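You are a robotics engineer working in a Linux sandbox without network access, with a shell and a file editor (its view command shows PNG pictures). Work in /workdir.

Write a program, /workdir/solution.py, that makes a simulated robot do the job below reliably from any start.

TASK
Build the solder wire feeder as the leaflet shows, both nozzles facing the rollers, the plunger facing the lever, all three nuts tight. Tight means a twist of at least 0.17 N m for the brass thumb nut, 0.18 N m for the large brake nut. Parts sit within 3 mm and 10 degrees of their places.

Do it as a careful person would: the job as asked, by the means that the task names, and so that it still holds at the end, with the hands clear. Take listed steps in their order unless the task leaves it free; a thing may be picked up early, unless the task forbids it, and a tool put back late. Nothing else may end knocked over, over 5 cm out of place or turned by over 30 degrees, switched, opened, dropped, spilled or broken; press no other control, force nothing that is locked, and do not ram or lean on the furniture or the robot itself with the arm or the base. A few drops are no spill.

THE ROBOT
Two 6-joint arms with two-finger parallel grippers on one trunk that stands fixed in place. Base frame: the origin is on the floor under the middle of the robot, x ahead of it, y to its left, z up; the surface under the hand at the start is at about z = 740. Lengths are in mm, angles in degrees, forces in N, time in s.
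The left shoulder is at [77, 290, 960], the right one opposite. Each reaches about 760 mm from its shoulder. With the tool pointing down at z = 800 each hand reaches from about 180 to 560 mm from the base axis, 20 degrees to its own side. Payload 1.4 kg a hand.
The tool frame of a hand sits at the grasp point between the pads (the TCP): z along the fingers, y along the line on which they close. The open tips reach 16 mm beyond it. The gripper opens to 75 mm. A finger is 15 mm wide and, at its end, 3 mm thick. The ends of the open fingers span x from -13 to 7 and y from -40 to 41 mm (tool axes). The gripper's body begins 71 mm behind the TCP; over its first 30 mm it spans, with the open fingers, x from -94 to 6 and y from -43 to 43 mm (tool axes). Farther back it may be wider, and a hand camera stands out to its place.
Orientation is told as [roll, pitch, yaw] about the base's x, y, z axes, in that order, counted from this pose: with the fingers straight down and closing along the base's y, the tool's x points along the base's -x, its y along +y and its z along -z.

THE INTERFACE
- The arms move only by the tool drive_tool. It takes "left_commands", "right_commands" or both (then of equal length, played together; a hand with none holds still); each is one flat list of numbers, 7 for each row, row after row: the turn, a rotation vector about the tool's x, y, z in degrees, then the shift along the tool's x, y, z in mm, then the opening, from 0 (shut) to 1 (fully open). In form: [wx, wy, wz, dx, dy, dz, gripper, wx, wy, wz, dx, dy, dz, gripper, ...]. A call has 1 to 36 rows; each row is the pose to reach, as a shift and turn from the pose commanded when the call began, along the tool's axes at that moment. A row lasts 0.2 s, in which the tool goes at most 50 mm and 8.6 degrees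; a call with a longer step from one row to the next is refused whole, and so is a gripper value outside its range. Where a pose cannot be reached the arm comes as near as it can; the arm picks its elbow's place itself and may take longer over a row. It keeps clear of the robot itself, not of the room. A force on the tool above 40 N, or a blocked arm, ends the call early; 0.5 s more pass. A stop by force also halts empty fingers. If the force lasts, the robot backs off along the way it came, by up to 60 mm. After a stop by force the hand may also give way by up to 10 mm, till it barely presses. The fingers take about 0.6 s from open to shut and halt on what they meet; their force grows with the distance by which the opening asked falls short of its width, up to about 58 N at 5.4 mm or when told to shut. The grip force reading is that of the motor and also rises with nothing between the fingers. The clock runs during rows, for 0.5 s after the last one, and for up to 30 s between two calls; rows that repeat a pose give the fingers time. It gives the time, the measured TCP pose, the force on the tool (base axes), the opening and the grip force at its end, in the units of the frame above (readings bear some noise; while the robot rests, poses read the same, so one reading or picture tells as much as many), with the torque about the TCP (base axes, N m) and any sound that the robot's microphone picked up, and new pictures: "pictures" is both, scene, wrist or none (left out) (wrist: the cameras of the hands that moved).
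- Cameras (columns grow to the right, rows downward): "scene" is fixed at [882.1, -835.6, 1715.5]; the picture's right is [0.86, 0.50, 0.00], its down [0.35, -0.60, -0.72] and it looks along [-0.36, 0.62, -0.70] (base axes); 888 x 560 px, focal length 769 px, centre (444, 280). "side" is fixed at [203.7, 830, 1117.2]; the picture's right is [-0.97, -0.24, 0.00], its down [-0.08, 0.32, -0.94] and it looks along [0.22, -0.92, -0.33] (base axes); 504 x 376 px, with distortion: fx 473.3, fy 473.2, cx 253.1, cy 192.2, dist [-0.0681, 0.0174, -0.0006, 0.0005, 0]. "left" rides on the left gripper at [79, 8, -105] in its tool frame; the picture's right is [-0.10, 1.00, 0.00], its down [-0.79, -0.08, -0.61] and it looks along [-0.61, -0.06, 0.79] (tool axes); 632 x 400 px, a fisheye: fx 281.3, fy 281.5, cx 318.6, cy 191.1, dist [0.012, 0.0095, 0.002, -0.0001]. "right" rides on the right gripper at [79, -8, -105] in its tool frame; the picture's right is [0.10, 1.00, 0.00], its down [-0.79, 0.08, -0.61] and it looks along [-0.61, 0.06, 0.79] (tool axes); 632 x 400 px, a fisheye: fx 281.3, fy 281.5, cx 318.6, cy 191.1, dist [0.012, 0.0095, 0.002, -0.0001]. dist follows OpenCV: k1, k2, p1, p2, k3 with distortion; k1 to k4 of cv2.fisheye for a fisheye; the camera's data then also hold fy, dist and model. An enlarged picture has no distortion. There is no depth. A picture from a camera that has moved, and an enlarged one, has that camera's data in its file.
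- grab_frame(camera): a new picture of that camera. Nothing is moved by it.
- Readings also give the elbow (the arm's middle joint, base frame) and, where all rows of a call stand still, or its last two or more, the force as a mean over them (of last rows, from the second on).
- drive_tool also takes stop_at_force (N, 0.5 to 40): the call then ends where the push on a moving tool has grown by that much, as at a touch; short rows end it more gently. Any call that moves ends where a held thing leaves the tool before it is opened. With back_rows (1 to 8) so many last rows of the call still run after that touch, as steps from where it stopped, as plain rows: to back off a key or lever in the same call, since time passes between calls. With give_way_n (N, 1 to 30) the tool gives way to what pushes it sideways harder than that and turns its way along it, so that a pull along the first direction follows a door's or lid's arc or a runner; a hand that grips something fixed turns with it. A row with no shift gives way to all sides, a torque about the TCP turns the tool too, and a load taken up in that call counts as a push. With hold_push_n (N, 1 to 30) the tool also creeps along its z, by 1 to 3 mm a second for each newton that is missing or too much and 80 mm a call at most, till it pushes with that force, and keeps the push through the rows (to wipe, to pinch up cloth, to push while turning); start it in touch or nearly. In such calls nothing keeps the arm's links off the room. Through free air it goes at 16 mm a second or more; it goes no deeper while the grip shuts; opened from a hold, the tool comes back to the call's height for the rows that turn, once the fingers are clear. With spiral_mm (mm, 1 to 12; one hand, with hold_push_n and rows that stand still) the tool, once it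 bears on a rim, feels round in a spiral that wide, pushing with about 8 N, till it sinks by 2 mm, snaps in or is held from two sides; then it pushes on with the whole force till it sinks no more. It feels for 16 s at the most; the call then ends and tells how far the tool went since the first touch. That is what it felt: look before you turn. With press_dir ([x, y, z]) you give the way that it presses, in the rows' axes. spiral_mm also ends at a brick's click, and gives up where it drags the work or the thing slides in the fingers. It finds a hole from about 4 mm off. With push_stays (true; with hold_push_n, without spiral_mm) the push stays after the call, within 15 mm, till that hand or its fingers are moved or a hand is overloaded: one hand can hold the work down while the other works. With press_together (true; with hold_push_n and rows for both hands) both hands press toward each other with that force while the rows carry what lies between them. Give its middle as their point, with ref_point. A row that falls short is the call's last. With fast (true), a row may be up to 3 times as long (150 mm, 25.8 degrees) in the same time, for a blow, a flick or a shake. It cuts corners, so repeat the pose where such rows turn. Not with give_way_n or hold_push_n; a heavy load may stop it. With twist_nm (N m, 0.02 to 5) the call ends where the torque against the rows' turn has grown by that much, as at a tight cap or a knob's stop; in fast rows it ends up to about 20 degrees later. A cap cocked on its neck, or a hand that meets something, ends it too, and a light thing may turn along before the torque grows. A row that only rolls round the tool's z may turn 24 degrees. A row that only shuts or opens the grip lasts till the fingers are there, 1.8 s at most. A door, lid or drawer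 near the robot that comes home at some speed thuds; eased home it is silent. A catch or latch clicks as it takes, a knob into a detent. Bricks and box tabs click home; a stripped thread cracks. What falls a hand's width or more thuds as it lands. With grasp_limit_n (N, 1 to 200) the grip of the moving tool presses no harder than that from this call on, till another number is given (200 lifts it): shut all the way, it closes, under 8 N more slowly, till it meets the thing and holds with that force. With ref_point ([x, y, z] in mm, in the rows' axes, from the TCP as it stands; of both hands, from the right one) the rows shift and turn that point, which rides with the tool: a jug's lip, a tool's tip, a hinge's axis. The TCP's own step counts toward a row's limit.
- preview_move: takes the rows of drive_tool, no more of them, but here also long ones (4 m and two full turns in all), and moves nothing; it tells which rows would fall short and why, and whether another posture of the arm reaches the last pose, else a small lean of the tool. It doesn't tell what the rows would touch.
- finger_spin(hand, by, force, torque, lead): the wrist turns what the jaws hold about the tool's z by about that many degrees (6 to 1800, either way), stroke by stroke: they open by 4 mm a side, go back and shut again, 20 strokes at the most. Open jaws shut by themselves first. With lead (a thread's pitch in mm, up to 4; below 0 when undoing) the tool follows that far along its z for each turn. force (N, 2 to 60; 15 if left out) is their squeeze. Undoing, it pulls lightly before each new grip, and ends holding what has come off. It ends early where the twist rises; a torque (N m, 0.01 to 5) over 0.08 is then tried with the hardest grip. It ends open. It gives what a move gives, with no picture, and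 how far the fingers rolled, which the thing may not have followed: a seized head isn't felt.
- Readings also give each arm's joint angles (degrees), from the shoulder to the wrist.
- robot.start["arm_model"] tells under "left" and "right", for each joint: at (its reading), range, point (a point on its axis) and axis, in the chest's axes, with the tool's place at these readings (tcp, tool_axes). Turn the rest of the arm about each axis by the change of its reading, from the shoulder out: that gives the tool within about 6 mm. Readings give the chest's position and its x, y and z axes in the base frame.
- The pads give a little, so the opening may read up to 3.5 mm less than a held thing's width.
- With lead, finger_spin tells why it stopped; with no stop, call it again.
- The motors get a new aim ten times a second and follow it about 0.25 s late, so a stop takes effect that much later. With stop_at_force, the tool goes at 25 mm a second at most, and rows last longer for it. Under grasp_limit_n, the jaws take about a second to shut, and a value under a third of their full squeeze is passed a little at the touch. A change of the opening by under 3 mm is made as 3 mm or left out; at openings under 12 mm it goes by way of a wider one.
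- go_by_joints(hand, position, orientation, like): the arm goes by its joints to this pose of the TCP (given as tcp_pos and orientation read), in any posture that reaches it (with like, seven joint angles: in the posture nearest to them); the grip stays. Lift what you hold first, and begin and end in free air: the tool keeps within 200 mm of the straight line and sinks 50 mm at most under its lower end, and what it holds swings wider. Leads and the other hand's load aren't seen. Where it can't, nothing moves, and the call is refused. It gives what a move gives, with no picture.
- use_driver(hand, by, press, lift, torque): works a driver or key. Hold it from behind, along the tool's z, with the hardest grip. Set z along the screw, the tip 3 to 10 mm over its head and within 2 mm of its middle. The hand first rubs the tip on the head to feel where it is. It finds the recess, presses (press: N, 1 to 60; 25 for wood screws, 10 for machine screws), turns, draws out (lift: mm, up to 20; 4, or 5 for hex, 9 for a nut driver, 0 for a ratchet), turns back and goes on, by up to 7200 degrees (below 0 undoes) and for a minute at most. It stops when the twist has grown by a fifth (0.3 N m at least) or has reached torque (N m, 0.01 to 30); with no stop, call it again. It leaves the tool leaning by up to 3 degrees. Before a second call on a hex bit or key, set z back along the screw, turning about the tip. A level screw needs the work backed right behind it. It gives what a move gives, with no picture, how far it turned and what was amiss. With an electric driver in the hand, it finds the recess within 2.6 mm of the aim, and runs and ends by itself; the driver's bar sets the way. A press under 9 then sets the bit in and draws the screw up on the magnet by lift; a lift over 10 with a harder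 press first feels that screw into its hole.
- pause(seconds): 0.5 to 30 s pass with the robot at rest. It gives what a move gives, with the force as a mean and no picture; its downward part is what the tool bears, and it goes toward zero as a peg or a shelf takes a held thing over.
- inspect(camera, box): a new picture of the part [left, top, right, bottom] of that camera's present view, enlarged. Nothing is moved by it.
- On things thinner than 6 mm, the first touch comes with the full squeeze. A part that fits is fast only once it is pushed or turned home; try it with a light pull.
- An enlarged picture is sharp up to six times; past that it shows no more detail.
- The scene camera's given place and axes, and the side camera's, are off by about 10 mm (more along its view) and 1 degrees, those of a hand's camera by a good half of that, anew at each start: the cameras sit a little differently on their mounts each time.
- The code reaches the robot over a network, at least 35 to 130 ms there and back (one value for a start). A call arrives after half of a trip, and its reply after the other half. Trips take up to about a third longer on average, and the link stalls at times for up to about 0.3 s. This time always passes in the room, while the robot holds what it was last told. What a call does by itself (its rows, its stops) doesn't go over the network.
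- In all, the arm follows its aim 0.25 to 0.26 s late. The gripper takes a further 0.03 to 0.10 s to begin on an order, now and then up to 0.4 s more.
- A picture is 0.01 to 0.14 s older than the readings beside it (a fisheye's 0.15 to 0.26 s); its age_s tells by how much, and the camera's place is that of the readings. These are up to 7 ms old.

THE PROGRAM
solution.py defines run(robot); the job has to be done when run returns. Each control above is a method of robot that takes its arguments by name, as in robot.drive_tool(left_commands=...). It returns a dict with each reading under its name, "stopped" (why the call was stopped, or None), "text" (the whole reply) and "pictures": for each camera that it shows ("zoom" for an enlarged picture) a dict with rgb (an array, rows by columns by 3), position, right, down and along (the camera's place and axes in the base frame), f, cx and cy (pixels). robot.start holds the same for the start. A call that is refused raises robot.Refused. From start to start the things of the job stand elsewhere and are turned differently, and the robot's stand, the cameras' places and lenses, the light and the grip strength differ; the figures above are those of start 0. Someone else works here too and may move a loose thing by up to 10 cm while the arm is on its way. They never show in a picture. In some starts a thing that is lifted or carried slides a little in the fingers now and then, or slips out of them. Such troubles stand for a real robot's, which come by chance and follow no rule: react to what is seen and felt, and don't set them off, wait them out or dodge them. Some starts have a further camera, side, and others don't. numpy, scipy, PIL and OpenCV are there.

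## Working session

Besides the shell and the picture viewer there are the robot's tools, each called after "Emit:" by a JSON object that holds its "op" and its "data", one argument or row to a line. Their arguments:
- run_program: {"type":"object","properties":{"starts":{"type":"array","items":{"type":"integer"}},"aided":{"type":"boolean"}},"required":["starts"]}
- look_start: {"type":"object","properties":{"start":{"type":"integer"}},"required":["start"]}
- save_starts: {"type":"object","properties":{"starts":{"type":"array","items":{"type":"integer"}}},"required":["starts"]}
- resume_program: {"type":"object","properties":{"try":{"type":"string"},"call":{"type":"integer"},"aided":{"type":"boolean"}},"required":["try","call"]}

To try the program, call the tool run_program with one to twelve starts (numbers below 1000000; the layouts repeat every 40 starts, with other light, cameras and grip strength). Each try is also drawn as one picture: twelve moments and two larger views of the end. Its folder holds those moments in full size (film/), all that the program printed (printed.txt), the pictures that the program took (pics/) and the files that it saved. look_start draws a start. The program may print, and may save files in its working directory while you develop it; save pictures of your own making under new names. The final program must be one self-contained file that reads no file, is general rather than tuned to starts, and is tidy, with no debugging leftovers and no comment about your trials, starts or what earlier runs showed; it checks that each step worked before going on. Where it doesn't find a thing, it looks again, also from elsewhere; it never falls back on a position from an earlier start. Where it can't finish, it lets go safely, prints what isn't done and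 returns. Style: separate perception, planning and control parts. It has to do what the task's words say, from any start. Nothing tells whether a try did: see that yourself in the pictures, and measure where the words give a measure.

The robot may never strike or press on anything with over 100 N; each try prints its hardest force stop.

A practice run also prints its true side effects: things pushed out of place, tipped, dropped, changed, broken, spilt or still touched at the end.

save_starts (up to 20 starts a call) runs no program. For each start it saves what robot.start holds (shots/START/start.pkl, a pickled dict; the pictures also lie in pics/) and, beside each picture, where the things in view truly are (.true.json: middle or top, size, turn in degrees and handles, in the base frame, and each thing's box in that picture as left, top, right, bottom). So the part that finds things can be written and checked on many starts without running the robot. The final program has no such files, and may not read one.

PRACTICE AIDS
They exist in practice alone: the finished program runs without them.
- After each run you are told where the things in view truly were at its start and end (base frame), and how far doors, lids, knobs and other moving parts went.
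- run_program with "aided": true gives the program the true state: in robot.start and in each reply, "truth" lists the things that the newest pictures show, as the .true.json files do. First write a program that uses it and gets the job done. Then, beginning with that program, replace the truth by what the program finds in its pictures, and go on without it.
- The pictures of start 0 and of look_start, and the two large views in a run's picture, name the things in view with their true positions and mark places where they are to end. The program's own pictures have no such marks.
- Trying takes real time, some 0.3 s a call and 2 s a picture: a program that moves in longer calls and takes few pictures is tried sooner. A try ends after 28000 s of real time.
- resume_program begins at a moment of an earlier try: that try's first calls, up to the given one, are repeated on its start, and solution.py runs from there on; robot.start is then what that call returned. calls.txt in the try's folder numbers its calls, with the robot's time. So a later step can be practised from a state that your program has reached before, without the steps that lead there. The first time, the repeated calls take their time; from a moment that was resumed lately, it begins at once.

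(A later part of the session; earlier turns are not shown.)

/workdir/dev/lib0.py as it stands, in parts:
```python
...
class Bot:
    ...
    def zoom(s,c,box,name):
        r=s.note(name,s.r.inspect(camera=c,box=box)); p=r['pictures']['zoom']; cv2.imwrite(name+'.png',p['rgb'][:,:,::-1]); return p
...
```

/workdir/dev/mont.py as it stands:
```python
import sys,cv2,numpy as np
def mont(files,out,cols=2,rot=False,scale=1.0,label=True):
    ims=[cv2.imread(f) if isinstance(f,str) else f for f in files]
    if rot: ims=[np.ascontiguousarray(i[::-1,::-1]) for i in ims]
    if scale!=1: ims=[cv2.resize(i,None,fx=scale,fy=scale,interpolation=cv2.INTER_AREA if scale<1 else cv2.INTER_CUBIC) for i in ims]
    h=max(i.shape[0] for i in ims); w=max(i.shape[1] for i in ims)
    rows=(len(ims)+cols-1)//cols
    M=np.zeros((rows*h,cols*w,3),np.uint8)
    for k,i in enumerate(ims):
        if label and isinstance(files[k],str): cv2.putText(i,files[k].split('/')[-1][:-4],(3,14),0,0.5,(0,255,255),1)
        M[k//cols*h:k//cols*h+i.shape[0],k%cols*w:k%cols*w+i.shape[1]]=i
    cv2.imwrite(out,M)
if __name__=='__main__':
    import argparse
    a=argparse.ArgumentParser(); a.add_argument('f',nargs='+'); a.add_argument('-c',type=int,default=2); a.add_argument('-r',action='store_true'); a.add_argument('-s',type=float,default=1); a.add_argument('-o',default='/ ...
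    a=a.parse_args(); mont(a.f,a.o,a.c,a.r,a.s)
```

```bash
cd /workdir; cat src/d_edges.py; sed -n 60,174p src/b_models.py
```

```text
# =============================================================================
# Perception: fitting the edges of known shapes to pictures
# =============================================================================

class Picture:
    """An undistorted picture; poses given to it are in the camera's frame."""

    DIRECTIONS = 8

    def __init__(self, data):
        self.rgb = np.asarray(data["rgb"])
        self.smooth = cv2.GaussianBlur(self.rgb.astype(np.float32), (0, 0), 0.7)
        self.f = data["f"]
        self.centre = np.array([data["cx"], data["cy"]]) - 0.5
        self.size = np.array(self.rgb.shape[1::-1])

    def project(self, points):
        return self.f * points[..., :2] / np.maximum(points[..., 2:], 1.0) + self.centre

    def shows(self, pixels, border=3):
        return ((pixels > border) & (pixels < self.size - 1 - border)).all(-1)

    def colours(self, pixels):
        return cv2.remap(self.smooth, pixels.astype(np.float32), None, cv2.INTER_LINEAR,
                         borderMode=cv2.BORDER_REPLICATE)

    def cells(self, pixels):
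        whole = np.clip(np.rint(pixels), 0, self.size - 1).astype(int)
        return whole[..., 1], whole[..., 0]

    @cached_property
    def hsv(self):
        return cv2.cvtColor(cv2.blur(self.smooth, (3, 3)) / 255, cv2.COLOR_RGB2HSV)

    def has_colour(self, pixels, colour):
        (low, high), hsv = np.transpose(colour), self.hsv[self.cells(pixels)]
        hsv[..., 0] = (hsv[..., 0] - low[0]) % 360 + low[0]
        return ((hsv >= low) & (hsv <= high + 1e-3)).all(-1) & self.shows(pixels)

    @cached_property
    def edge_map(self):
        """For each direction and pixel, the nearest edge pixel of about that direction."""
        soft = cv2.GaussianBlur(self.smooth, (0, 0), 0.8)
        dx, dy = (cv2.Sobel(soft, cv2.CV_32F, *order) for order in ((1, 0), (0, 1)))
        level = max(22.0, 4.0 * np.median(np.hypot(dx, dy)[::4, ::4]))
        rows, columns = np.nonzero(cv2.Canny(np.int16(dx), np.int16(dy), level, 1.7 * level, None, True))
        dx, dy = dx[rows, columns], dy[rows, columns]
        heading = np.degrees(np.arctan2(2 * (dx * dy).sum(1), (dx * dx - dy * dy).sum(1))) / 2 + 90
        nearest = np.empty((self.DIRECTIONS, *self.rgb.shape[:2], 2), np.int16)
        for k in range(self.DIRECTIONS):
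            chosen = np.abs(wrap(heading - k * 180 / self.DIRECTIONS, 180)) < 21
            blank = np.ones(self.rgb.shape[:2], np.uint8)
            blank[rows[chosen], columns[chosen]] = 0
            labels = cv2.distanceTransformWithLabels(blank, cv2.DIST_L2, 3, labelType=cv2.DIST_LABEL_PIXEL)[1]
            nearest[k] = np.vstack([(-999, -999), np.c_[columns, rows][chosen]]).astype(np.int16)[labels]
        return nearest

    def nearest_edge(self, pixels, along):
        direction = np.rint(np.arctan2(along[..., 1], along[..., 0]) * self.DIRECTIONS / np.pi).astype(int)
        return self.edge_map[(direction % self.DIRECTIONS, *self.cells(pixels))]


def in_sight(points, blockers):
    """Indices of the points that no blocker hides from the camera. A blocker is a shape, its pose and a margin."""
    keep = np.arange(len(points))
    for shape, pose, margin in blockers:
        keep = keep[~shape.hides(inv(pose)[:3, 3], apply(inv(pose), points[keep]), margin)]
    return keep


class Outline:
    """The edge samples of a shape that one picture shows, a few pixels apart."""

    STEP = 0.5

    def __init__(self, picture, shape, pose, blockers=(), spacing=4.0, most=900):
        self.picture = picture
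        eye = inv(pose)[:3, 3]
        index = shape.facing(eye)
        pixels = picture.project(apply(pose, shape.samples[index, :3]))
        ahead = picture.project(apply(pose, shape.samples[index, :3] + shape.samples[index, 3:6])) - pixels
        length = norm(ahead, axis=1) * picture.shows(pixels)
        keep = np.flatnonzero(np.diff(np.cumsum(length) // max(spacing, length.sum() / most), prepend=0) > 0)
        keep = keep[~shape.hides(eye, shape.samples[index[keep], :3], -0.06)]
        keep = keep[in_sight(apply(pose, shape.samples[index[keep], :3]), blockers)]
        self.index = index[keep]
        self.points = shape.samples[self.index, :3]
        self.weight = shape.samples[self.index, 13]
        self.pixels = pixels[keep]
        self.along = ahead[keep] / length[keep, None]
        self.normal = self.along[:, ::-1] * (1, -1)
        self.play = self._play(shape, self.slopes(pose))

    def _play(self, shape, slopes):
        """Pixels that each sample moves when a part shifts or turns on its pins by its usual play."""
        moves = [0.45 * np.c_[slopes[:, :2], slopes[:, 5] + slopes[:, :2] @ np.radians((y, -x))]
                 * (shape.part[self.index, None] == part) for part, (x, y, _) in enumerate(shape.seats)]
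        return np.hstack([slopes[:, :0]] + moves)

    def __len__(self):
        return len(self.index)

    def contrast(self, reach):
        """Offsets along the normals, and how clear an edge of the right direction lies at each."""
        offsets = np.arange(-np.ceil(reach) - 1.5, np.ceil(reach) + 1.6, self.STEP)
        line = self.pixels[:, None] + offsets[:, None] * self.normal[:, None]
        before, middle, after = (self.picture.colours(line + k * self.along[:, None]) for k in (-1.5, 0, 1.5))
        mean = (before + middle + after) / 3
        across = norm(mean[:, 2:] - mean[:, :-2], axis=2)
        lengthwise = norm(after - before, axis=2)[:, 1:-1] / 3
        return offsets[1:-1], np.maximum(across - lengthwise, 0)

    def match(self, spread, moved=0.0):
        """Find the likeliest edge near each sample, given their spread and how far they have moved, in pixels."""
        self.pixels = self.pixels + np.reshape(moved, (-1, 1)) * self.normal
        offsets, contrast = self.contrast(2.5 * spread)
        low, mid, high = contrast[:, :-2], contrast[:, 1:-1], contrast[:, 2:]
        offsets = offsets[1:-1]
        wide = cv2.dilate(contrast, np.ones((1, 11), np.uint8))[:, 1:-1]
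        peak = (mid > low) & (mid >= high) & (mid > 2.0) & (mid > 0.45 * wide)
        peak &= np.abs(offsets) <= 2.5 * spread
        score = peak * mid / (mid + 15) * np.exp(-0.5 * (offsets / spread) ** 2)
        best = score.argmax(1)
        low, mid, high, found = (a[np.arange(len(best)), best] for a in (low, mid, high, peak))
        fraction = 0.5 * (low - high) / np.minimum(low - 2 * mid + high, -1e-6)
        self.edge = self.pixels + (found * (offsets[best] + self.STEP * fraction))[:, None] * self.normal
        self.trust = found * mid ** 2 / (mid ** 2 + 30)

    def misfit(self, pose):
        return ((self.edge - self.picture.project(apply(pose, self.points))) * self.normal).sum(1)

    def slopes(self, pose):
        """Pixels that each sample moves along its normal for a twist in the shape's frame."""
        p = apply(pose, self.points)
        inward = -(self.normal * p[..., :2]).sum(-1, keepdims=True) / p[..., 2:]
        pull = np.concatenate([self.normal + 0 * inward, inward], -1) * self.picture.f / p[..., 2:] @ pose[..., :3, :3]
        return np.concatenate([pull, np.radians(np.cross(self.points, pull))], -1)


@dataclass
class Fit:
    """A shape's pose in a picture, and how well the picture bears it out."""
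    pose: np.ndarray
    support: float = 0.0                # share of the expected edges that were found
    count: int = 0
    evidence: float = 0.0               # edges found, less those missed
    information: np.ndarray = None      # what the pictures alone tell about a twist from the pose,
    pull: np.ndarray = None             # as a quadratic and a linear term


def fit_edges(picture, shape, guess, doubt, blockers, pose):
    """Refine a pose that is nearly right. doubt is the guess's spread, as a covariance."""
    stiffness, scale = inv(doubt), picture.f / norm(pose[:3, 3])
    tolerance, shifts = np.hypot(1.0, 0.13 * scale), np.zeros(shape.seats.size)
    for reach in (0.4, 0.24, 0, 0):
        outline = Outline(picture, shape, pose, blockers, most=900 + 100 * len(shape.seats))
        if len(outline) < 4:
            return Fit(pose)
        spread, play = np.hypot(reach * scale, 1.2 * tolerance), outline.play
        outline.match(spread, play @ shifts)
        for width in (1.0, 0.6, 0.4, 0.35, 0.35):
            misfit, slopes = outline.misfit(pose), outline.slopes(pose)
            left = misfit - play @ shifts
            weight = outline.trust * outline.weight / (1 + (left / (width * spread)) ** 2) ** 1.5
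            weight /= (0.5 + 0.4 * spread) ** 2
            absorb = np.linalg.solve(play.T * weight @ play + np.eye(len(shifts)), play.T * weight)
            weighted = (slopes - play @ (absorb @ slopes)).T * weight
            information, pull = weighted @ slopes, weighted @ misfit
            change = np.linalg.solve(information + stiffness, pull - stiffness @ to_twist(inv(guess) @ pose))
            pose, shifts = pose @ from_twist(change), absorb @ (misfit - slopes @ change)
    agrees = (np.abs(left) < tolerance) & (outline.trust > 0.2)
    return Fit(pose, np.average(agrees, weights=outline.weight), agrees.sum(), outline.weight @ (2 * agrees - 1),
               information, pull - information @ change)


def snap(picture, shape, guess, doubt, blockers, tries):
    """Draw many poses around a guess onto the nearest edges. Gives their scores and the poses."""
    outline = Outline(picture, shape, guess, blockers, 2.0, 80 + 12 * len(shape.solids))
    if len(outline) < 12:
        return np.zeros(1), guess[None]
    twists = np.random.default_rng(0).multivariate_normal(np.zeros(6), doubt, tries, method="cholesky")
    twists[0] = 0
    poses, stiffness = guess @ from_twist(twists), inv(doubt)
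    fine = 1.0 + 0.2 * picture.f / norm(guess[:3, 3])
    coarse = max(0.04 * norm(np.ptp(outline.pixels, axis=0)), 2 * fine)
    for width in np.geomspace(coarse, fine, 9):
        pixels = picture.project(apply(poses, outline.points))
        gap = picture.nearest_edge(pixels, outline.along) - pixels
        weight = outline.weight / (1 + (gap * gap).sum(-1) / width ** 2) ** 2 / width ** 2
        slopes = outline.slopes(poses)
        weighted = (slopes * weight[..., None]).swapaxes(1, 2)
        pull = weighted @ (gap * outline.normal).sum(-1, keepdims=True) - stiffness @ twists[..., None]
        poses = poses @ from_twist(np.linalg.solve(weighted @ slopes + stiffness, pull)[..., 0])
        twists = to_twist(inv(guess) @ poses)
    pixels = picture.project(apply(poses, outline.points))
    gap = picture.nearest_edge(pixels, outline.along) - pixels
    scores = np.exp(-0.5 * (gap * gap).sum(-1) / fine ** 2) @ outline.weight / (outline.weight.sum() + 3)
    return scores - 0.002 * (twists @ stiffness * twists).sum(1), poses


def locate(picture, shape, guesses, doubt, blockers=(), tries=40):
    """The best fit of a shape near any of the guesses."""
    found = [(score, pose, guess) for guess in guesses
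             for score, pose in zip(*snap(picture, shape, guess, doubt, blockers, tries))]
    found.sort(key=lambda item: -item[0])
    fits, starts = [], []
    for score, pose, guess in found:
        if len(fits) == 3 or score < found[0][0] - 0.15:
            break
        if all(norm(pose[:3, 3] - p[:3, 3]) > 1 or norm(pose[:3, :3] - p[:3, :3]) > 0.3 for p in starts):
            starts.append(pose)
            fits.append(fit_edges(picture, shape, guess, doubt, blockers, pose))
    return max(fits, key=lambda fit: fit.evidence)


def right_way_round(picture, kind, fit, blockers, margin):
    """A block's fit, turned round if its nozzle or plunger shows on the other side by a margin of edge points."""
    if kind not in (SPRING, GUIDE):
        return fit
    ahead, back = (fit_edges(picture, kind.shape, pose, spread_of(0.4, 0.4, 1, 1), blockers, pose)
                   for pose in fit.pose @ rot_z(np.array([0, 180])))
    note("    faces back", back.evidence - ahead.evidence)
    return back if back.evidence > ahead.evidence + margin else fit


TILE = 60       # within a square of this size a part looks much the same from the camera


def lattice(xs, ys, step):
    return np.stack(np.meshgrid(np.arange(*xs, step), np.arange(*ys, step), 0.0), -1).reshape(-1, 1, 3)


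def peaks(grid, scores, apart):
    """The indices of the best few points of a grid, some way apart."""
    found = []
    while len(found) < 8 and scores.max() > 0.35:
        found.append(scores.argmax())
        scores[norm(grid[:, 0] - grid[found[-1]], axis=1) < apart] = 0
    return found


def scan(picture, kind, plane):
    """Poses of a kind standing on a plane, best first, at which its top face matches the picture."""
    samples = kind.shape.samples
    rim = samples[(np.abs(samples[:, 2] - kind.top) < 0.01) & (np.abs(samples[:, 5]) < 0.01)]
    run = np.cumsum(norm(rim[:, 3:6], axis=1))
    rim = rim[np.searchsorted(run, np.linspace(0, run[-1], 32, endpoint=False))]
    reach = norm(rim[:, :2], axis=1).max()
    step = max(1.5, reach / 18)
    grid = lattice(*WORKSPACE, step)
    spots = picture.project(apply(plane, grid + [(*spot, kind.top) for spot in kind.spots]))
    grid = grid[picture.has_colour(spots, kind.colour).mean(1) >= (0.5 if kind.symmetry else 0.75)]
    if not len(grid):
        return []
    yaws = np.arange(0, 180, np.degrees(1.5 * step / reach)) if kind.symmetry > 90 else [0]
    scores = []
    for yaw in yaws:
        pixels, ahead = (picture.project(apply(plane, grid + apply(rot_z(yaw), points)))
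                         for points in (rim[:, :3], rim[:, :3] + rim[:, 3:6]))
        gap = norm(picture.nearest_edge(pixels, ahead - pixels) - pixels, axis=2)
        scores.append(np.exp(-0.5 * (gap / (0.7 * step * picture.f / apply(plane, grid)[..., 2] + 0.5)) ** 2).mean(1))
    best = np.argmax(scores, axis=0)
    return [shift(*grid[k, 0]) @ rot_z(yaws[best[k]]) for k in peaks(grid, np.max(scores, axis=0), max(8, reach / 4))]


def scan_fallen(picture, kind, plane, tiles, blockers):
    """Places on some tiles of a plane, best first, where a kind matches the picture, whichever way it lies."""
    poses = (rot_z(np.arange(0, 360, 15))[:, None] @ kind.lies).reshape(-1, 4, 4)
    tile = lattice((-TILE / 2, TILE / 2), (-TILE / 2, TILE / 2), 1.5)
    probes = 0.7 * apply(poses[::7], kind.shape.points[::17]).reshape(-1, 3)[::5]
    grids, scores = [tile[:1]], [np.zeros(1)]
    for middle in tiles:
        if norm(apply(plane, middle)) > 480 or not picture.shows(picture.project(apply(plane, middle))):
            continue
        grid = middle + tile
        grid = grid[picture.has_colour(picture.project(apply(plane, grid + probes)), kind.colour).mean(1) > 0.1]
        grid = grid[in_sight(apply(plane, grid[:, 0] + (0, 0, 6)), blockers)]
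        best = np.zeros(len(grid))
        for pose in poses if len(grid) else ():
            outline = Outline(picture, kind.shape, plane @ shift(*middle) @ pose, spacing=1, most=40)
            pixels = picture.project(apply(plane, grid + apply(pose, outline.points)))
            gap = norm(picture.nearest_edge(pixels, outline.along) - pixels, axis=2)
            best = np.maximum(best, np.exp(-0.5 * (gap / 2) ** 2).sum(1) / 40)
        grids.append(grid)
        scores.append(best)
    grid = np.vstack(grids)
    return [shift(*grid[k, 0]) for k in peaks(grid, np.concatenate(scores), 12)]
    name: str
    shape: Shape
    top: float                  # height of its top face
    symmetry: float             # turn after which it looks the same, 0 if round
    colour: tuple               # ranges of hue, saturation and value on its top face
    spots: tuple                # where on the top face that colour is
    holes: tuple = ((0, 0, 0),)  # where its pins go in
    falls: tuple = ()           # the turns after which it can lie still, other than upright

    @cached_property
    def lies(self):
        """Its poses at rest on a floor, with its middle over the origin; the upright one first."""
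        poses = [fall @ shift(z=-self.top / 2) for fall in self.falls]
        return np.array([np.eye(4)] + [shift(z=-self.shape.lowest(pose)) @ pose for pose in poses])


def around(radius):
    return (radius, 0), (0, radius), (-radius, 0), (0, -radius)


ANY_HUE = (0, 360)
ON_RIM, UPSIDE_DOWN = rot_y(90), rot_y(180)
BASE = Kind("housing", HOUSING, 0, 360, (ANY_HUE, (0, 0.35), (0.1, 1)), around(30))
DRIVE = Kind("drive roller", Shape(
    Solid(turned([(13.5, 0), (14, 0.5), (14, 6), (13, 7)]), weight=0.6),
    Solid(turned([(13, 7), (14, 8), (14, 13.5), (13.5, 14)]), weight=0.6),
    Mark(square(3.85, 14), weight=2), *beneath(square(3.85, 0))),
    14, 90, (ANY_HUE, (0, 0.3), (0.15, 1)), around(9), falls=(ON_RIM, ON_RIM @ rot_z(45)))
LEVER = Kind("pinch lever", Shape(
    Solid(block((-49.85, 49.85), (-6.8, 6.8), (0.2, 7.85))), Solid(turned([(3, 8), (3, 22), (1.5, 25.2)])),
    Mark(circle(3.6, 8, -41)), Mark(circle(3.6, 8, 41)), *beneath(circle(3.6, 0.1, -41), circle(3.6, 0.1, 41))),
    8, 180, ((15, 60), (0.3, 1), (0.3, 1)), around(5), ((-41, 0, 0), (41, 0, 0)), (rot_x(90),))
PINCH = Kind("pinch roller", ring(13.5, 14, 8, 3.3), 14, 0, (ANY_HUE, (0, 0.5), (0, 0.55)), around(11), falls=(ON_RIM,))
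SPRING = Kind("spring block", Shape(
    *moulding(11, 7, 9.6, 19.85), *beneath(circle(2.6, 0, -6), circle(2.6, 0, 6)),
    Solid(apply(shift(0, 0, 4.1) @ rot_x(90), turned([(3, 7), (3, 11.5), (2.5, 12)])))),
    19.85, 360, ((-20, 15), (0.3, 1), (0.2, 1)), around(4), ((-6, 0, 0), (6, 0, 0)),
    (rot_x(-90), rot_x(111), rot_y(90), rot_y(-90), UPSIDE_DOWN))
GUIDE = Kind("wire guide", Shape(
    *moulding(10, 6, 10, 22.15), *beneath(circle(2.6, 0, -5), circle(2.6, 0, 5)),
    Solid(apply(shift(0, 0, 15.1) @ rot_y(90), turned([(3, 10), (3, 13), (1.2, 20.2)]))),
    Mark(apply(shift(0, 0, 15.2) @ rot_y(-90), circle(2.05, 10.3)), (-1, 0, 0))),
    22.15, 360, ((195, 240), (0.3, 1), (0.3, 1)), around(3.5), ((-5, 0, 0), (5, 0, 0)),
    (rot_x(90), rot_x(-90), rot_y(-90), rot_y(54), UPSIDE_DOWN))
SLEEVE = Kind("spacer sleeve", ring(7.5, 27, 3.4), 27, 0, (ANY_HUE, (0, 0.25), (0.45, 1)), around(5.4), falls=(ON_RIM,))
COVER = Kind("cover", Shape(
    Solid(block((-79, 79), (-28, 28), (0, 5))), Mark(circle(4, 5, -65, -18)), Mark(circle(4, 5, 65, 18))),
    5, 180, ((20, 80), (0.15, 0.9), (0.2, 1)), around(18), ((-65, -18, 0), (65, 18, 0)))
BRASS_NUT = Kind("brass nut", thumb_nut(12.36, 7, 3.35), 15, 0, ((20, 75), (0.15, 1), (0.15, 1)), around(7.5),
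                 falls=(rot_y(48), ON_RIM, UPSIDE_DOWN))
DISC = Kind("brake disc", ring(20, 9, 4.5), 9, 0, ((0, 45), (0.2, 0.9), (0.15, 1)), around(12), falls=(ON_RIM,))
SPOOL = Kind("spool", Shape(
    Solid(turned([(26, 0), (26, 2)]), weight=0.6), Solid(turned([(22, 2), (22, 30)]), crease=100, weight=0.3),
    Solid(turned([(26, 30), (26, 32)])), Mark(circle(20, 32.35)), Mark(circle(4.75, 32)), *beneath(circle(4.75, 0))),
    32, 0, ((50, 100), (0.2, 1), (0.3, 1)), around(23), falls=(ON_RIM,))
COLLAR = Kind("pressure collar", ring(11, 10, 4.5), 10, 0, (ANY_HUE, (0, 0.25), (0.35, 1)), around(7.7),
              falls=(ON_RIM,))
BRAKE_NUT = Kind("brake nut", thumb_nut(16.8, 8, 4.35), 15, 0, (ANY_HUE, (0, 0.45), (0, 0.65)), around(10),
                 falls=(ON_RIM, UPSIDE_DOWN))
TRAY = Kind("tray", Shape(
    Solid(np.vstack([turned([(8, 0.5), (8, 9)], x, y) for x in (-111, 111) for y in (-86, 86)]), crease=100)),
    9, 180, (ANY_HUE, (0, 1), (0, 1)), around(50))

WORKSPACE = (170, 790), (-620, 620)     # ranges of x and y in which things are looked for
TABLE = 740.0
TRAY_FLOOR, COVER_RESTS, DECK = TABLE + 4, TABLE + 12, TABLE + 34


@dataclass(eq=False)
class Step:
    """One part of the leaflet."""
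    kind: Kind
    seat: np.ndarray            # its place in the housing's frame
    entry: float                # how far above that it meets the tips of its pins
    pitch: float = 0.0          # of the thread, for a nut


LEAFLET = (
    Step(DRIVE, shift(40, -14.5, 8), 17),
    Step(LEVER, shift(40, 14.5, 0), 14),
    Step(SPRING, shift(2, 35, 0), 9),
    Step(PINCH, shift(40, 14.5, 8), 17),
    Step(GUIDE, shift(6, 0, 0), 9),
    Step(GUIDE, shift(74, 0, 0) @ rot_z(180), 9),
    Step(SLEEVE, shift(-24, -18, 0), 40),
    Step(SLEEVE, shift(106, 18, 0), 40),
    Step(COVER, shift(41, 0, 27), 13),
    Step(BRASS_NUT, shift(-24, -18, 32), 8, 1.0),
    Step(BRASS_NUT, shift(106, 18, 32), 8, 1.0),
    Step(DISC, shift(-88, 20, 0), 60),
    Step(SPOOL, shift(-88, 20, 9), 51),
    Step(COLLAR, shift(-88, 20, 41), 19),
    Step(BRAKE_NUT, shift(-88, 20, 51), 9.4, 1.25),
)

# The hand in the tool's frame. A finger's sections: z, x of its back edge, thickness.
FINGER_SECTIONS = ((16, -4.2, 2.8), (1.7, -17.1, 5.3), (-11.6, -29.1, 7.6), (-30.3, -47, 15.2), (-48, -72, 23),
                   (-54, -94, 26), (-80, -94, 28))
FINGERS = {side: Shape(*[Solid([(x, side * y, z) for z, back, thick in pair for x in (6.8, back) for y in (0, thick)])
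                         for pair in zip(FINGER_SECTIONS, FINGER_SECTIONS[1:])]) for side in (1, -1)}
PALM = Shape(Solid(block((-94, 6), (-45, 45), (-200, -68))))
RESTS = Shape(*[Solid(block((x - 8, x + 8), (-23, 23), (-12, 0))) for x in (-40, 40)],      # under the cover
              Solid(block((-40, 40), (-14, 14), (-12, -7))))
BEAM = Shape(Solid(block((-79, 160), (-434, 434), (793, 857))))     # the arms stand on it; in the base frame


def finger_outline(opening):
    """The fingers' silhouette as the hand's own camera sees it."""
    line = np.array([(7.03, 15.18, -30.29), (6.73, 7.59, -11.59), (6.57, 2.76, 16.0), (5.76, 0.1, 16.09),
                     (-4.33, 0, 15.83), (-17.13, 0, 1.66), (-40.76, 1.63, -24.52)]) + (0, opening / 2, 0)
    return Shape(*[Mark(line * (1, side, 1), (0.7, 0, -0.7), closed=False) for side in (1, -1)])


def gripper_blockers(tool, opening, margin):
    return [(FINGERS[side], tool @ shift(0, side * opening / 2), margin) for side in FINGERS] + [(PALM, tool, margin)]
```

```bash
cd /workdir; cat dev/hook.py; cat dev/fv.py | head -60; cat dev/common.py | head -30; cat runs/040_start815/pics/413_zoom.json; ls runs/040_start815/pics | grep png | tail -60 | tr '\n' ' '; ls shots | tr '\n' ' '; nproc
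```

```text
# ---------------------------------------------------------------- dev hook
import time as _time, pickle as _pickle, os as _os, traceback as _tb
np.set_printoptions(suppress=True, linewidth=220, precision=2)
_LIMIT = 9000
_S = dict(calls=0, t=0.0, n=0, t0=_time.time(), log=None)


def note(*a):
    def f(x):
        if isinstance(x, Leg):
            t = x.end @ x.grip.tool
            return (f"{x.arm.name} w{x.grip.width} tilt{180 - tilt_of(t):.0f} tip{apply(x.grip.tool, FINGERTIP).round()} final={x.final} cost{x.cost:.2f} " +
                    f"up{x.start[2, :3].round(1)}>{x.end[2, :3].round(1)} " * bool(x.start[2, 2] < 1) + f"to{x.end[:3, 3].round()} q{x.arm.joints_for(x.start @ x.grip.tool).round()}->{x.arm.joints_for(t).round()}")
        return f"{x:.2f}" if isinstance(x, float) else str(x)
    if _S['log'] is None:
        _S['log'] = open('log.txt', 'w')
    print(f"[{_S['calls']} {_S['t']:.0f}s {_time.time() - _S['t0']:.0f}r]", *map(f, a), file=_S['log'], flush=True)


class _Robot:
    def __init__(s, r):
        s.r, s.start, s.Refused = r, r.start, r.Refused

    def __getattr__(s, n):
        def call(**k):
            _S['calls'] += 1
            if _time.time() - _S['t0'] > _LIMIT or _S.get('setbacks', 0) > 14:
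                raise RuntimeError('dev abort')
            r = getattr(s.r, n)(**k)
            _S['t'] = r.get('t', _S['t'])
            if 't' in r:
                _S['last'] = r
            extra = [l for l in r.get('text', '').split('\n') if l and not l.startswith(('t:', 'left_', 'right_', 'chest', 'left joints', 'right joints'))]
            if extra and n not in ('inspect', 'grab_frame'):
                note('  TEXT', n, ' | '.join(extra)[:400])
            return r
        return call


_locate = locate


def _name(shape):
    for k, v in globals().items():
        if isinstance(v, Kind) and v.shape is shape:
            return k
    if len(shape.seats):
        return f'BASE{len(shape.seats)}'
    return {id(BEAM): 'BEAM', id(FINGERS[1]): 'F+', id(FINGERS[-1]): 'F-', id(PALM): 'PALM'}.get(id(shape), 'other')


def locate(pic, shape, guesses, doubt, blockers=(), tries=40):
    fit = _locate(pic, shape, guesses, doubt, blockers, tries)
    name = _name(shape)
    import sys
    who = sys._getframe(1).f_code.co_name
    if who == 'identify' and fit.support < 0.6:
        return fit
    _S['n'] += 1
    with open('fits.pkl', 'ab') as out:
        _pickle.dump(dict(n=_S['n'], call=pic.call, shot=pic.shot, who=who, name=name, guesses=np.array(guesses), doubt=doubt, tries=tries, pose=fit.pose, support=fit.support, count=fit.count,
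                          blockers=[(_name(s), p, m) for s, p, m in blockers]), out)
    note(f"    fit#{_S['n']} {who} {name} s={fit.support:.2f} n={fit.count}")
    return fit


_pinit = Picture.__init__


def _pinit2(self, data):
    _pinit(self, data)
    _S['shot'] = _S.get('shot', 0) + 1
    self.call, self.shot = _S['calls'], _S['shot']


Picture.__init__ = _pinit2


def _save(f, tag):
    w = f.world
    _pickle.dump(dict(state=w.state, cov=w.covariance, things=[{k: v for k, v in vars(t).items() if k not in ('kind', 'shape', 'carries', 'strokes', 'pulls')} for t in w.things], rests=w.cover_rests, bare=w.bare,
                      arms=[{k: (w.things.index(v) if isinstance(v, Thing) else v) for k, v in vars(a).items() if k not in ('robot', 'errors')} for a in f.arms],
                      parked=[a in f.parked for a in f.arms]), open(f'ck{_S["calls"]}.pkl', 'wb'))
    note('=====', tag, 'checkpoint', _S['calls'])


def _load(robot, path):
    d = _pickle.load(open(path, 'rb'))
    robot.start = dict(robot.start, pictures={a['name']: a['lens'] for a in d['arms']})
    for a in d['arms']:
        n = a['name']
        for k, v in ((n + '_orientation', [0, 0, 0]), (n + '_tcp_pos', [300, 0, 900]), (n + '_opening', 0), (n + '_contact_force', [0] * 3), (n + '_ft_torque', [0] * 3), (n + '_finger_force', 0)):
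            robot.start.setdefault(k, v)
    f = Fitter(robot)
    w = f.world
    w.state[:] = d['state']
    w.covariance, w.cover_rests, w.bare = d['cov'], d['rests'], d['bare']
    for t, v in zip(w.things, d['things']):
        vars(t).update(v)
    for t in w.parts:
        if t.done:
            w.finish(t)
    for a, v in zip(f.arms, d['arms']):
        vars(a).update(v)
        a.held = None if v['held'] is None else w.things[v['held']]
    f.parked = {a for a, p in zip(f.arms, d['parked']) if p}
    _S['calls'] = int(path.split('ck')[-1][:-4])
    return f


_fit = Fitter.fit


def _fit_step(self, step):
    _save(self, f'step {LEAFLET.index(step)} {step.kind.name}')
    return _fit(self, step)


Fitter.fit = _fit_step
_run, _print = run, print


def print(*a, **k):
    if 'file' not in k:
        note('PRINT', *a)
        _S['setbacks'] = _S.get('setbacks', 0) + 1
    _print(*a, **k)


def run(robot):
    try:
        (experiment if 'experiment' in globals() else _run)(_Robot(robot))
    except Exception:
        note(_tb.format_exc())
        raise
    note('END')
from common import *
import json
SH={k:v.shape for k,v in globals().items() if isinstance(v,Kind)}; SH.update({'F+':FINGERS[1],'F-':FINGERS[-1],'PALM':PALM})
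SH['BEAM']=BEAM
for _k in range(1,16): SH[f'BASE{_k}']=SH[f'BASE{_k-1}' if _k>1 else 'BASE'].joined(LEAFLET[_k-1].kind.shape,LEAFLET[_k-1].seat)
def fits(d):
    out={}
    with open(f'/workdir/runs/{d}/fits.pkl','rb') as f:
        try:
            while 1: r=pickle.load(f); r['dir']=d; r['bl']=[(SH[n],p,m) for n,p,m in r['blockers'] if n in SH]; out[r['n']]=r
        except EOFError: pass
    return out
@cache
def shots(d):
    files=sorted(glob.glob(f'/workdir/runs/{d}/pics/*_zoom.png'),key=lambda f:int(os.path.basename(f).split('_')[0]))
    calls=[int(l.split()[0]) for l in open(f'/workdir/runs/{d}/calls.txt') if 'inspect' in l]
    return {c:f[:-4] for c,f in zip(calls[::-1],files[::-1])}
def picture(d,call):
    b=shots(d)[call]
    j=json.load(open(b+'.json')); j['rgb']=cv2.imread(b+'.png')[:,:,::-1]; p=Picture(j); p.data=j; return p
def pic_of(r): return picture(r['dir'],r['call'])
def save(ims,cols=3,scale=1):
    ims=[cv2.resize(np.ascontiguousarray(i[::-1,::-1]),(int(632*scale),)*2,interpolation=cv2.INTER_AREA) for i in ims]
    while len(ims)%cols: ims.append(0*ims[0])
    cv2.imwrite('/workdir/dev/m.png',np.vstack([np.hstack(ims[i:i+cols]) for i in range(0,len(ims),cols)]))
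if __name__=='__main__':
    ims=[]
    for a in sys.argv[3:]:
        if '_' in a: d=a; F=fits(d) if os.path.exists(f'/workdir/runs/{d}/fits.pkl') else {}; continue
        if a[0]=='c': ims.append(picture(d,int(a[1:])).rgb[:,:,::-1]); continue
        r=F[int(a)]; ims.append(draw(pic_of(r),[(SH[r['name']],r['pose'])],1,r['bl']))
    save(ims,int(sys.argv[1]),float(sys.argv[2]))
import sys,glob,pickle,os,time
sys.path.insert(0,'/workdir/dev')
for _f in sorted(glob.glob('/workdir/src/*.py')): exec(compile(open(_f).read(),_f,'exec'))
from mont import mont
from scipy.optimize import least_squares
from plot import panel,grid
np.set_printoptions(suppress=True,linewidth=200,precision=2)
def campose(p): return make_pose(np.c_[p['right'],p['down'],p['along']],p['position'])
def draw(pic,items,scale=1,blockers=()):
    im=cv2.resize(np.ascontiguousarray(pic.rgb[:,:,::-1]),None,fx=scale,fy=scale,interpolation=cv2.INTER_CUBIC)
    for shape,pose in items:
        o=Outline(pic,shape,pose,blockers)
        if not len(o): continue
        o.match(1.2); m=o.misfit(pose)
        for u,e,t in zip(o.pixels,m,o.trust):
            cv2.circle(im,tuple(np.round(((u+.5)*scale-.5)*8).astype(int).tolist()),6,(0,255,0) if abs(e)<1 and t>.2 else (0,0,255),-1,cv2.LINE_AA,3)
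    return im
import lib0
def loadlog(d):
    L=pickle.load(open(f'/workdir/runs/{d}/log.pkl','rb'))
    return {t:(r['pictures']['zoom'],l,c) for t,c,r,l in L if 'zoom' in r.get('pictures',{})}
def bundle(views,shape,gauge=None,prior=0.5,show=True):
    """views: (pics,pose,blockers[,doubt]); solves per-piece shift and extents."""
    n=shape.piece.max()+1; A=[];b=[];w=[]
    lo=np.array([shape.samples[shape.piece==k,:3].min(0) if (shape.piece==k).any() else np.zeros(3) for k in range(n)]); hi=np.array([shape.samples[shape.piece==k,:3].max(0) if (shape.piece==k).any() else np.zeros(3) for k in range(n)])
    N=7*n+6*len(views); pcs=[]; S=np.full(N,1e-4); S[:7*n]=1/prior**2
    for i,v in enumerate(views):
        pics,pose,bl=v[:3]
        if len(v)>3: S[7*n+6*i:7*n+6*i+6]=1/np.square(v[3])
        for p in pics:
{"position": [386.7, 139.4, 958.6], "right": [0.5148, 0.8571, 0.0183], "down": [0.2838, -0.1905, 0.9398], "along": [0.809, -0.4786, -0.3413], "f": 1369.4, "cx": -175.2, "cy": 713.5, "age_s": 0.185}299_zoom.png 302_zoom.png 303_zoom.png 306_zoom.png 307_zoom.png 309_zoom.png 310_zoom.png 314_zoom.png 315_zoom.png 318_zoom.png 321_zoom.png 324_zoom.png 326_zoom.png 327_zoom.png 329_zoom.png 330_zoom.png 333_zoom.png 334_zoom.png 337_zoom.png 338_zoom.png 342_zoom.png 343_zoom.png 349_zoom.png 352_zoom.png 355_zoom.png 363_zoom.png 364_zoom.png 365_zoom.png 366_zoom.png 367_zoom.png 368_zoom.png 369_zoom.png 371_zoom.png 372_zoom.png 373_zoom.png 374_zoom.png 375_zoom.png 376_zoom.png 377_zoom.png 381_zoom.png 382_zoom.png 383_zoom.png 384_zoom.png 385_zoom.png 386_zoom.png 388_zoom.png 389_zoom.png 390_zoom.png 391_zoom.png 396_zoom.png 400_zoom.png 401_zoom.png 403_zoom.png 404_zoom.png 405_zoom.png 406_zoom.png 407_zoom.png 411_zoom.png 412_zoom.png 413_zoom.png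 0 1 10 11 12 13 14 15 16 17 18 19 2 20 21 22 23 24 25 26 27 28 29 3 30 31 32 33 34 35 355 36 37 38 39 4 5 6 7 8 9 2
```

```bash
cd /workdir; cat src/g_arm.py; cd dev; python3 - <<'E'
import cv2,glob,numpy as np
fs=sorted(glob.glob('../runs/040_start815/pics/*zoom.png'))[-54:]
ims=[]
for f in fs:
    im=cv2.imread(f); s=min(210/im.shape[1],160/im.shape[0]); im=cv2.resize(im,None,fx=s,fy=s,interpolation=cv2.INTER_AREA)
    c=np.zeros((162,212,3),np.uint8); c[:im.shape[0],:im.shape[1]]=im; cv2.putText(c,f.split('/')[-1][:3],(3,16),0,0.6,(0,0,255),2); ims.append(c)
cv2.imwrite('m.png',np.vstack([np.hstack(ims[i:i+9]) for i in range(0,54,9)]))
E
```

```text
# =============================================================================
# Control: one arm
# =============================================================================

class Setback(Exception):
    """A step did not work out; it may when tried again."""


class Failure(Exception):
    """The job cannot be finished."""


class Arm:
    """An arm with its hand camera. Its poses are the readings, corrected by what is known of their errors."""

    FULL_OPENING = 75.0
    SMALLEST_MOVE = np.array([0.04, 0.06, 0.1, 0.1, 0.1, 0.2])

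    def __init__(self, robot, name):
        self.robot, self.name, self.side = robot, name, 1 if name == "left" else -1
        self.lens = robot.start["pictures"][name]
        self.errors = np.zeros(12)
        self.play = np.zeros(6)
        self.aim = self._read_pose(robot.start)
        self.aim_doubt = 1.0
        self.joints = inverse(self.side, self.aim)
        self.jaws = self.FULL_OPENING
        self.held = None
        self.grasp = np.eye(4)
        self.stops = 0      # how many travels in a row were stopped
        axes = np.transpose([self.lens[axis] for axis in ("right", "down", "along")])
        self.given_mount = inv(self.aim) @ make_pose(axes, self.lens["position"])
        self._read(robot.start)

    def _call(self, control, **arguments):
        try:
            return control(**arguments)
        except self.robot.Refused as refusal:
            raise Setback(f"the robot refused a call ({refusal})") from refusal

    # ----- readings

    def _read_pose(self, reply):
        turn = Rotation.from_euler("xyz", reply[f"{self.name}_orientation"], degrees=True)
        return make_pose(turn.as_matrix(), reply[f"{self.name}_tcp_pos"]) @ DOWN

    def _read(self, reply):
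        self._pass_through(inverse(self.side, self._read_pose(reply)))
        self.opening = reply[f"{self.name}_opening"]
        self.force = np.array(reply[f"{self.name}_contact_force"])
        self.torque = np.array(reply[f"{self.name}_ft_torque"])

    def _pass_through(self, joints):
        self.play = np.clip(self.play + (joints - self.joints) / BACKLASH, -1, 1)
        self.joints = joints

    def tool_at(self, joints, errors=None):
        return forward(self.side, joints + sag(joints) + (self.errors if errors is None else errors)[:6])

    def camera_with(self, errors):
        return self.tool_at(self.joints - BACKLASH * self.play, errors) @ self.given_mount @ from_twist(errors[6:])

    @property
    def mount(self):
        return self.given_mount @ from_twist(self.errors[6:])

    @property
    def tool(self):
        return self.tool_at(self.joints - BACKLASH * self.play)

    @property
    def camera(self):
        return self.tool @ self.mount

    def joints_for(self, tools):
        """The readings at which the tool truly has these poses."""
        joints = inverse(self.side, tools, self.errors[:6])
        return joints - sag(joints) - self.errors[:6]

    def room_at(self, tools):
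        return joint_room(inverse(self.side, tools, self.errors[:6]) - self.errors[:6])

    # ----- camera

    def look(self, points, border=6):
        """An enlarged picture that takes in these points of the camera's frame."""
        lens = self.lens
        radius = np.maximum(norm(points[:, :2], axis=1), 1e-6)
        angle = np.arctan2(radius, points[:, 2])
        angle *= 1 + lens["dist"][0] * angle ** 2
        pixels = lens["f"] * points[:, :2] * (angle / radius)[:, None] + (lens["cx"], lens["cy"])
        rows, columns = np.shape(lens["rgb"])[:2]
        first, last = np.array([columns / 2 - 210, 0]), np.array([columns / 2 + 210, rows])
        low, high = np.clip([pixels.min(0) - border, pixels.max(0) + border], first, last)
        half = np.clip((high - low).max() / 2, 53, 170)
        middle = np.clip((low + high) / 2, first + half, last - half)
        box = [float(v) for v in np.r_[middle - half, middle + half]]
        return Picture(self._call(self.robot.inspect, camera=self.name, box=box)["pictures"]["zoom"])

    # ----- motion

    def follow(self, path, jaws=None, rest=2, free=True, **options):
        """Drive through postures, one a row, leading each joint by its friction and backlash.

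        free tells that the hand touches nothing on the way. Gives the reason for a stop, if there was one.
        """
        self.jaws = self.jaws if jaws is None else min(jaws, self.FULL_OPENING)
        motors, aims, play, links = [self.joints], [], self.play, self.joints - BACKLASH * self.play
        for joints in path:
            way = np.clip((joints - links) / self.SMALLEST_MOVE, -1, 1)
            play, links = np.where(np.abs(way) == 1, (way, joints), (play, links))
            motors.append(joints + BACKLASH * play)
            aims.append(forward(self.side, motors[-1] + FRICTION_LAG * way))
        most = 25 if options.get("fast") else 8.4
        aims = [row for a, b in zip([self.aim] + aims, aims) for row in between(a, b, 48, most)]
        self.aim_doubt += 0.1 + 0.1 * len(aims)
        for first in range(0, len(aims), 32):
            line = [self.aim] + aims[first:first + 32]
            reply = self._drive(line[1:] + [aims[-1]] * rest * (first + 32 >= len(aims)), **options)
            if reply["stopped"]:
                self._read(reply)
                pose = self._read_pose(reply)
                self.aim = pose if "measured" in reply["stopped"] else nearest_on(line, pose)
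                self.aim_doubt += 2
                return reply["stopped"]
        for joints in motors[:-1]:
            self._pass_through(joints)
        self._read(reply)
        if free and rest:
            self._trim_aim(self.joints - motors[-4:][0])
        return None

    def _trim_aim(self, moved):
        """The motors' aim wanders; what friction does not explain of their lag is put down to that."""
        aimed = inverse(self.side, self.aim)
        lag = aimed - self.joints
        lag -= np.where(np.abs(moved) > 0.15, FRICTION_LAG * np.sign(moved), np.clip(lag, -FRICTION_LAG, FRICTION_LAG))
        self.aim_doubt /= 1 + self.aim_doubt
        self.aim = forward(self.side, aimed - self.aim_doubt * lag)

    def _drive(self, aims, **stops):
        rows = np.c_[np.roll(to_twist(inv(self.aim) @ np.array(aims)), 3, axis=1),
                     np.full(len(aims), self.jaws / self.FULL_OPENING)]
        reply = self._call(self.robot.drive_tool, **{f"{self.name}_commands": rows.ravel().tolist()}, **stops)
        self.aim = aims[-1]
        return reply

    def set_jaws(self, opening, rows=1, **options):
        self.jaws = min(opening, self.FULL_OPENING)
        self._read(self._drive([self.aim] * rows, **options))

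    def is_shut_on(self, width):
        """Whether the jaws have halted on a thing of this width, allowing for the give of the pads."""
        return abs(self.opening + 1.3 - width) < 3

    def glide(self, *goals, pace=8.0, touch=None, **options):
        """Move the tool along straight lines, pace mm a row, or till it touches something with so many newtons."""
        tools = [pose for a, b in zip([self.tool, *goals], goals) for pose in between(a, b, pace)]
        path = self.joints_for(np.array(tools))
        if touch:
            options["stop_at_force"] = touch if path[:, 2].min() > STRETCHED else 2.5 * touch
        return self.follow(path, **options)

    def settle(self, goal, tolerance, tries=3):
        """Correct the tool's place until it is near a goal."""
        for _ in range(tries):
            if norm((self.tool - goal)[:3, 3] * (1, 1, 0.7)) < tolerance:
                break
            self.glide(goal)

    def underside(self, tool, opening=0.0):
        """Height of the lowest point of the fingers and of what they hold."""
        points = FINGERTIP + np.outer((0.5, -0.5), (0, opening, 0))
        if self.held:
            points = np.vstack([points, apply(self.grasp, self.held.shape.points)])
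        return apply(tool, points)[:, 2].min()

    def travel(self, goal, **options):
        """Go up, swing over and come down to a pose."""
        for _ in range(3):
            tool, opening = self.tool, self.opening
            up, over = (shift(z=max(CRUISE - self.underside(pose), 0)) @ pose for pose in (tool, goal))
            tools = between(tool, up, 18) + swing(self.side, up, over) + between(over, goal, 14) + [goal] * 4
            path = self.joints_for(np.array(tools))
            # A braking arm coasts through the play of its first joint: overshoot and ease back, so the play is known.
            path[-7:, 0] += np.sign(path[-1, 0] - self.joints[0]) * np.array([0.6, 0.6, 0.6, 0.6, 0.4, 0.2, 0])
            if not self.follow(path, **options):
                self.stops = 0
                return
            if self.held and self.opening < opening - 3:
                raise Setback(f"the {self.held.kind.name} has slipped")
            if self.joints[2] > STRETCHED + 10:
                break
        self.stops += 1
        raise Setback(f"the {self.name} arm was stopped on its way")
```

View /workdir/dev/m.png

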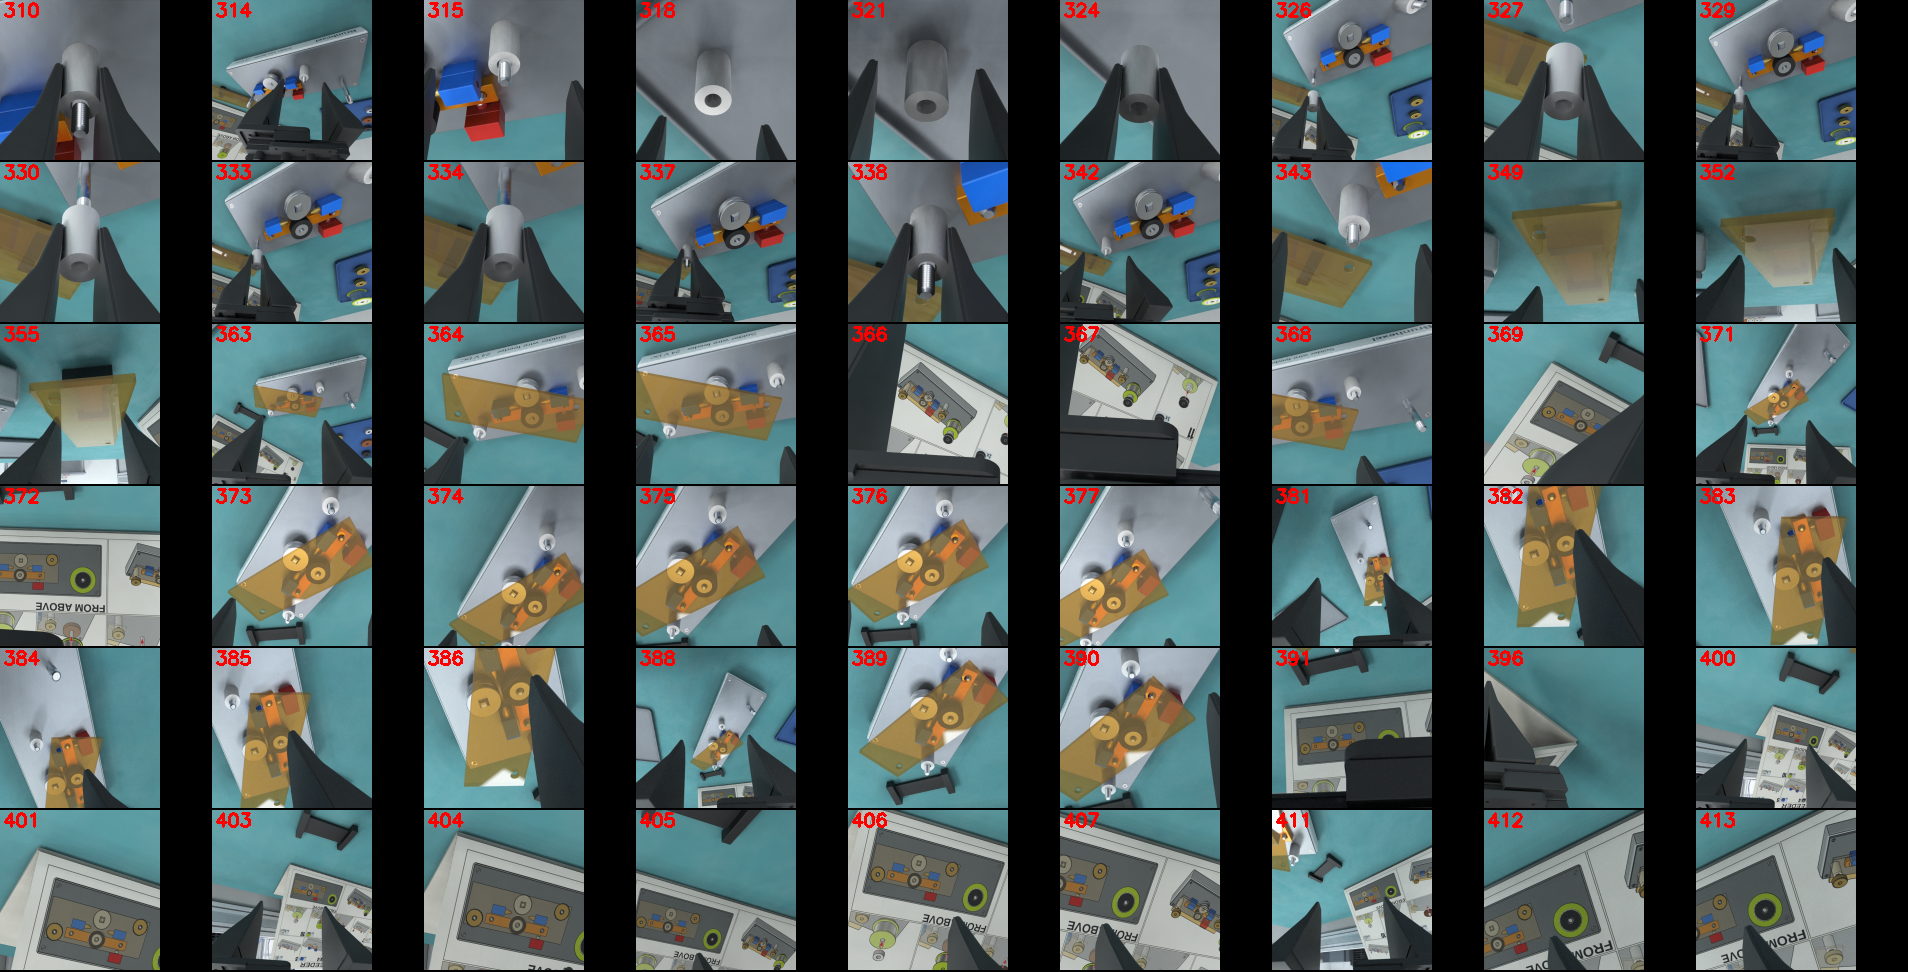

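Emit:
{"op": "save_starts", "data": {
  "starts": [815]
}}

```text
shots/815: start.pkl, pics/000_scene.true.json, pics/000_right.true.json, pics/000_left.true.json, pics/000_side.true.json
```

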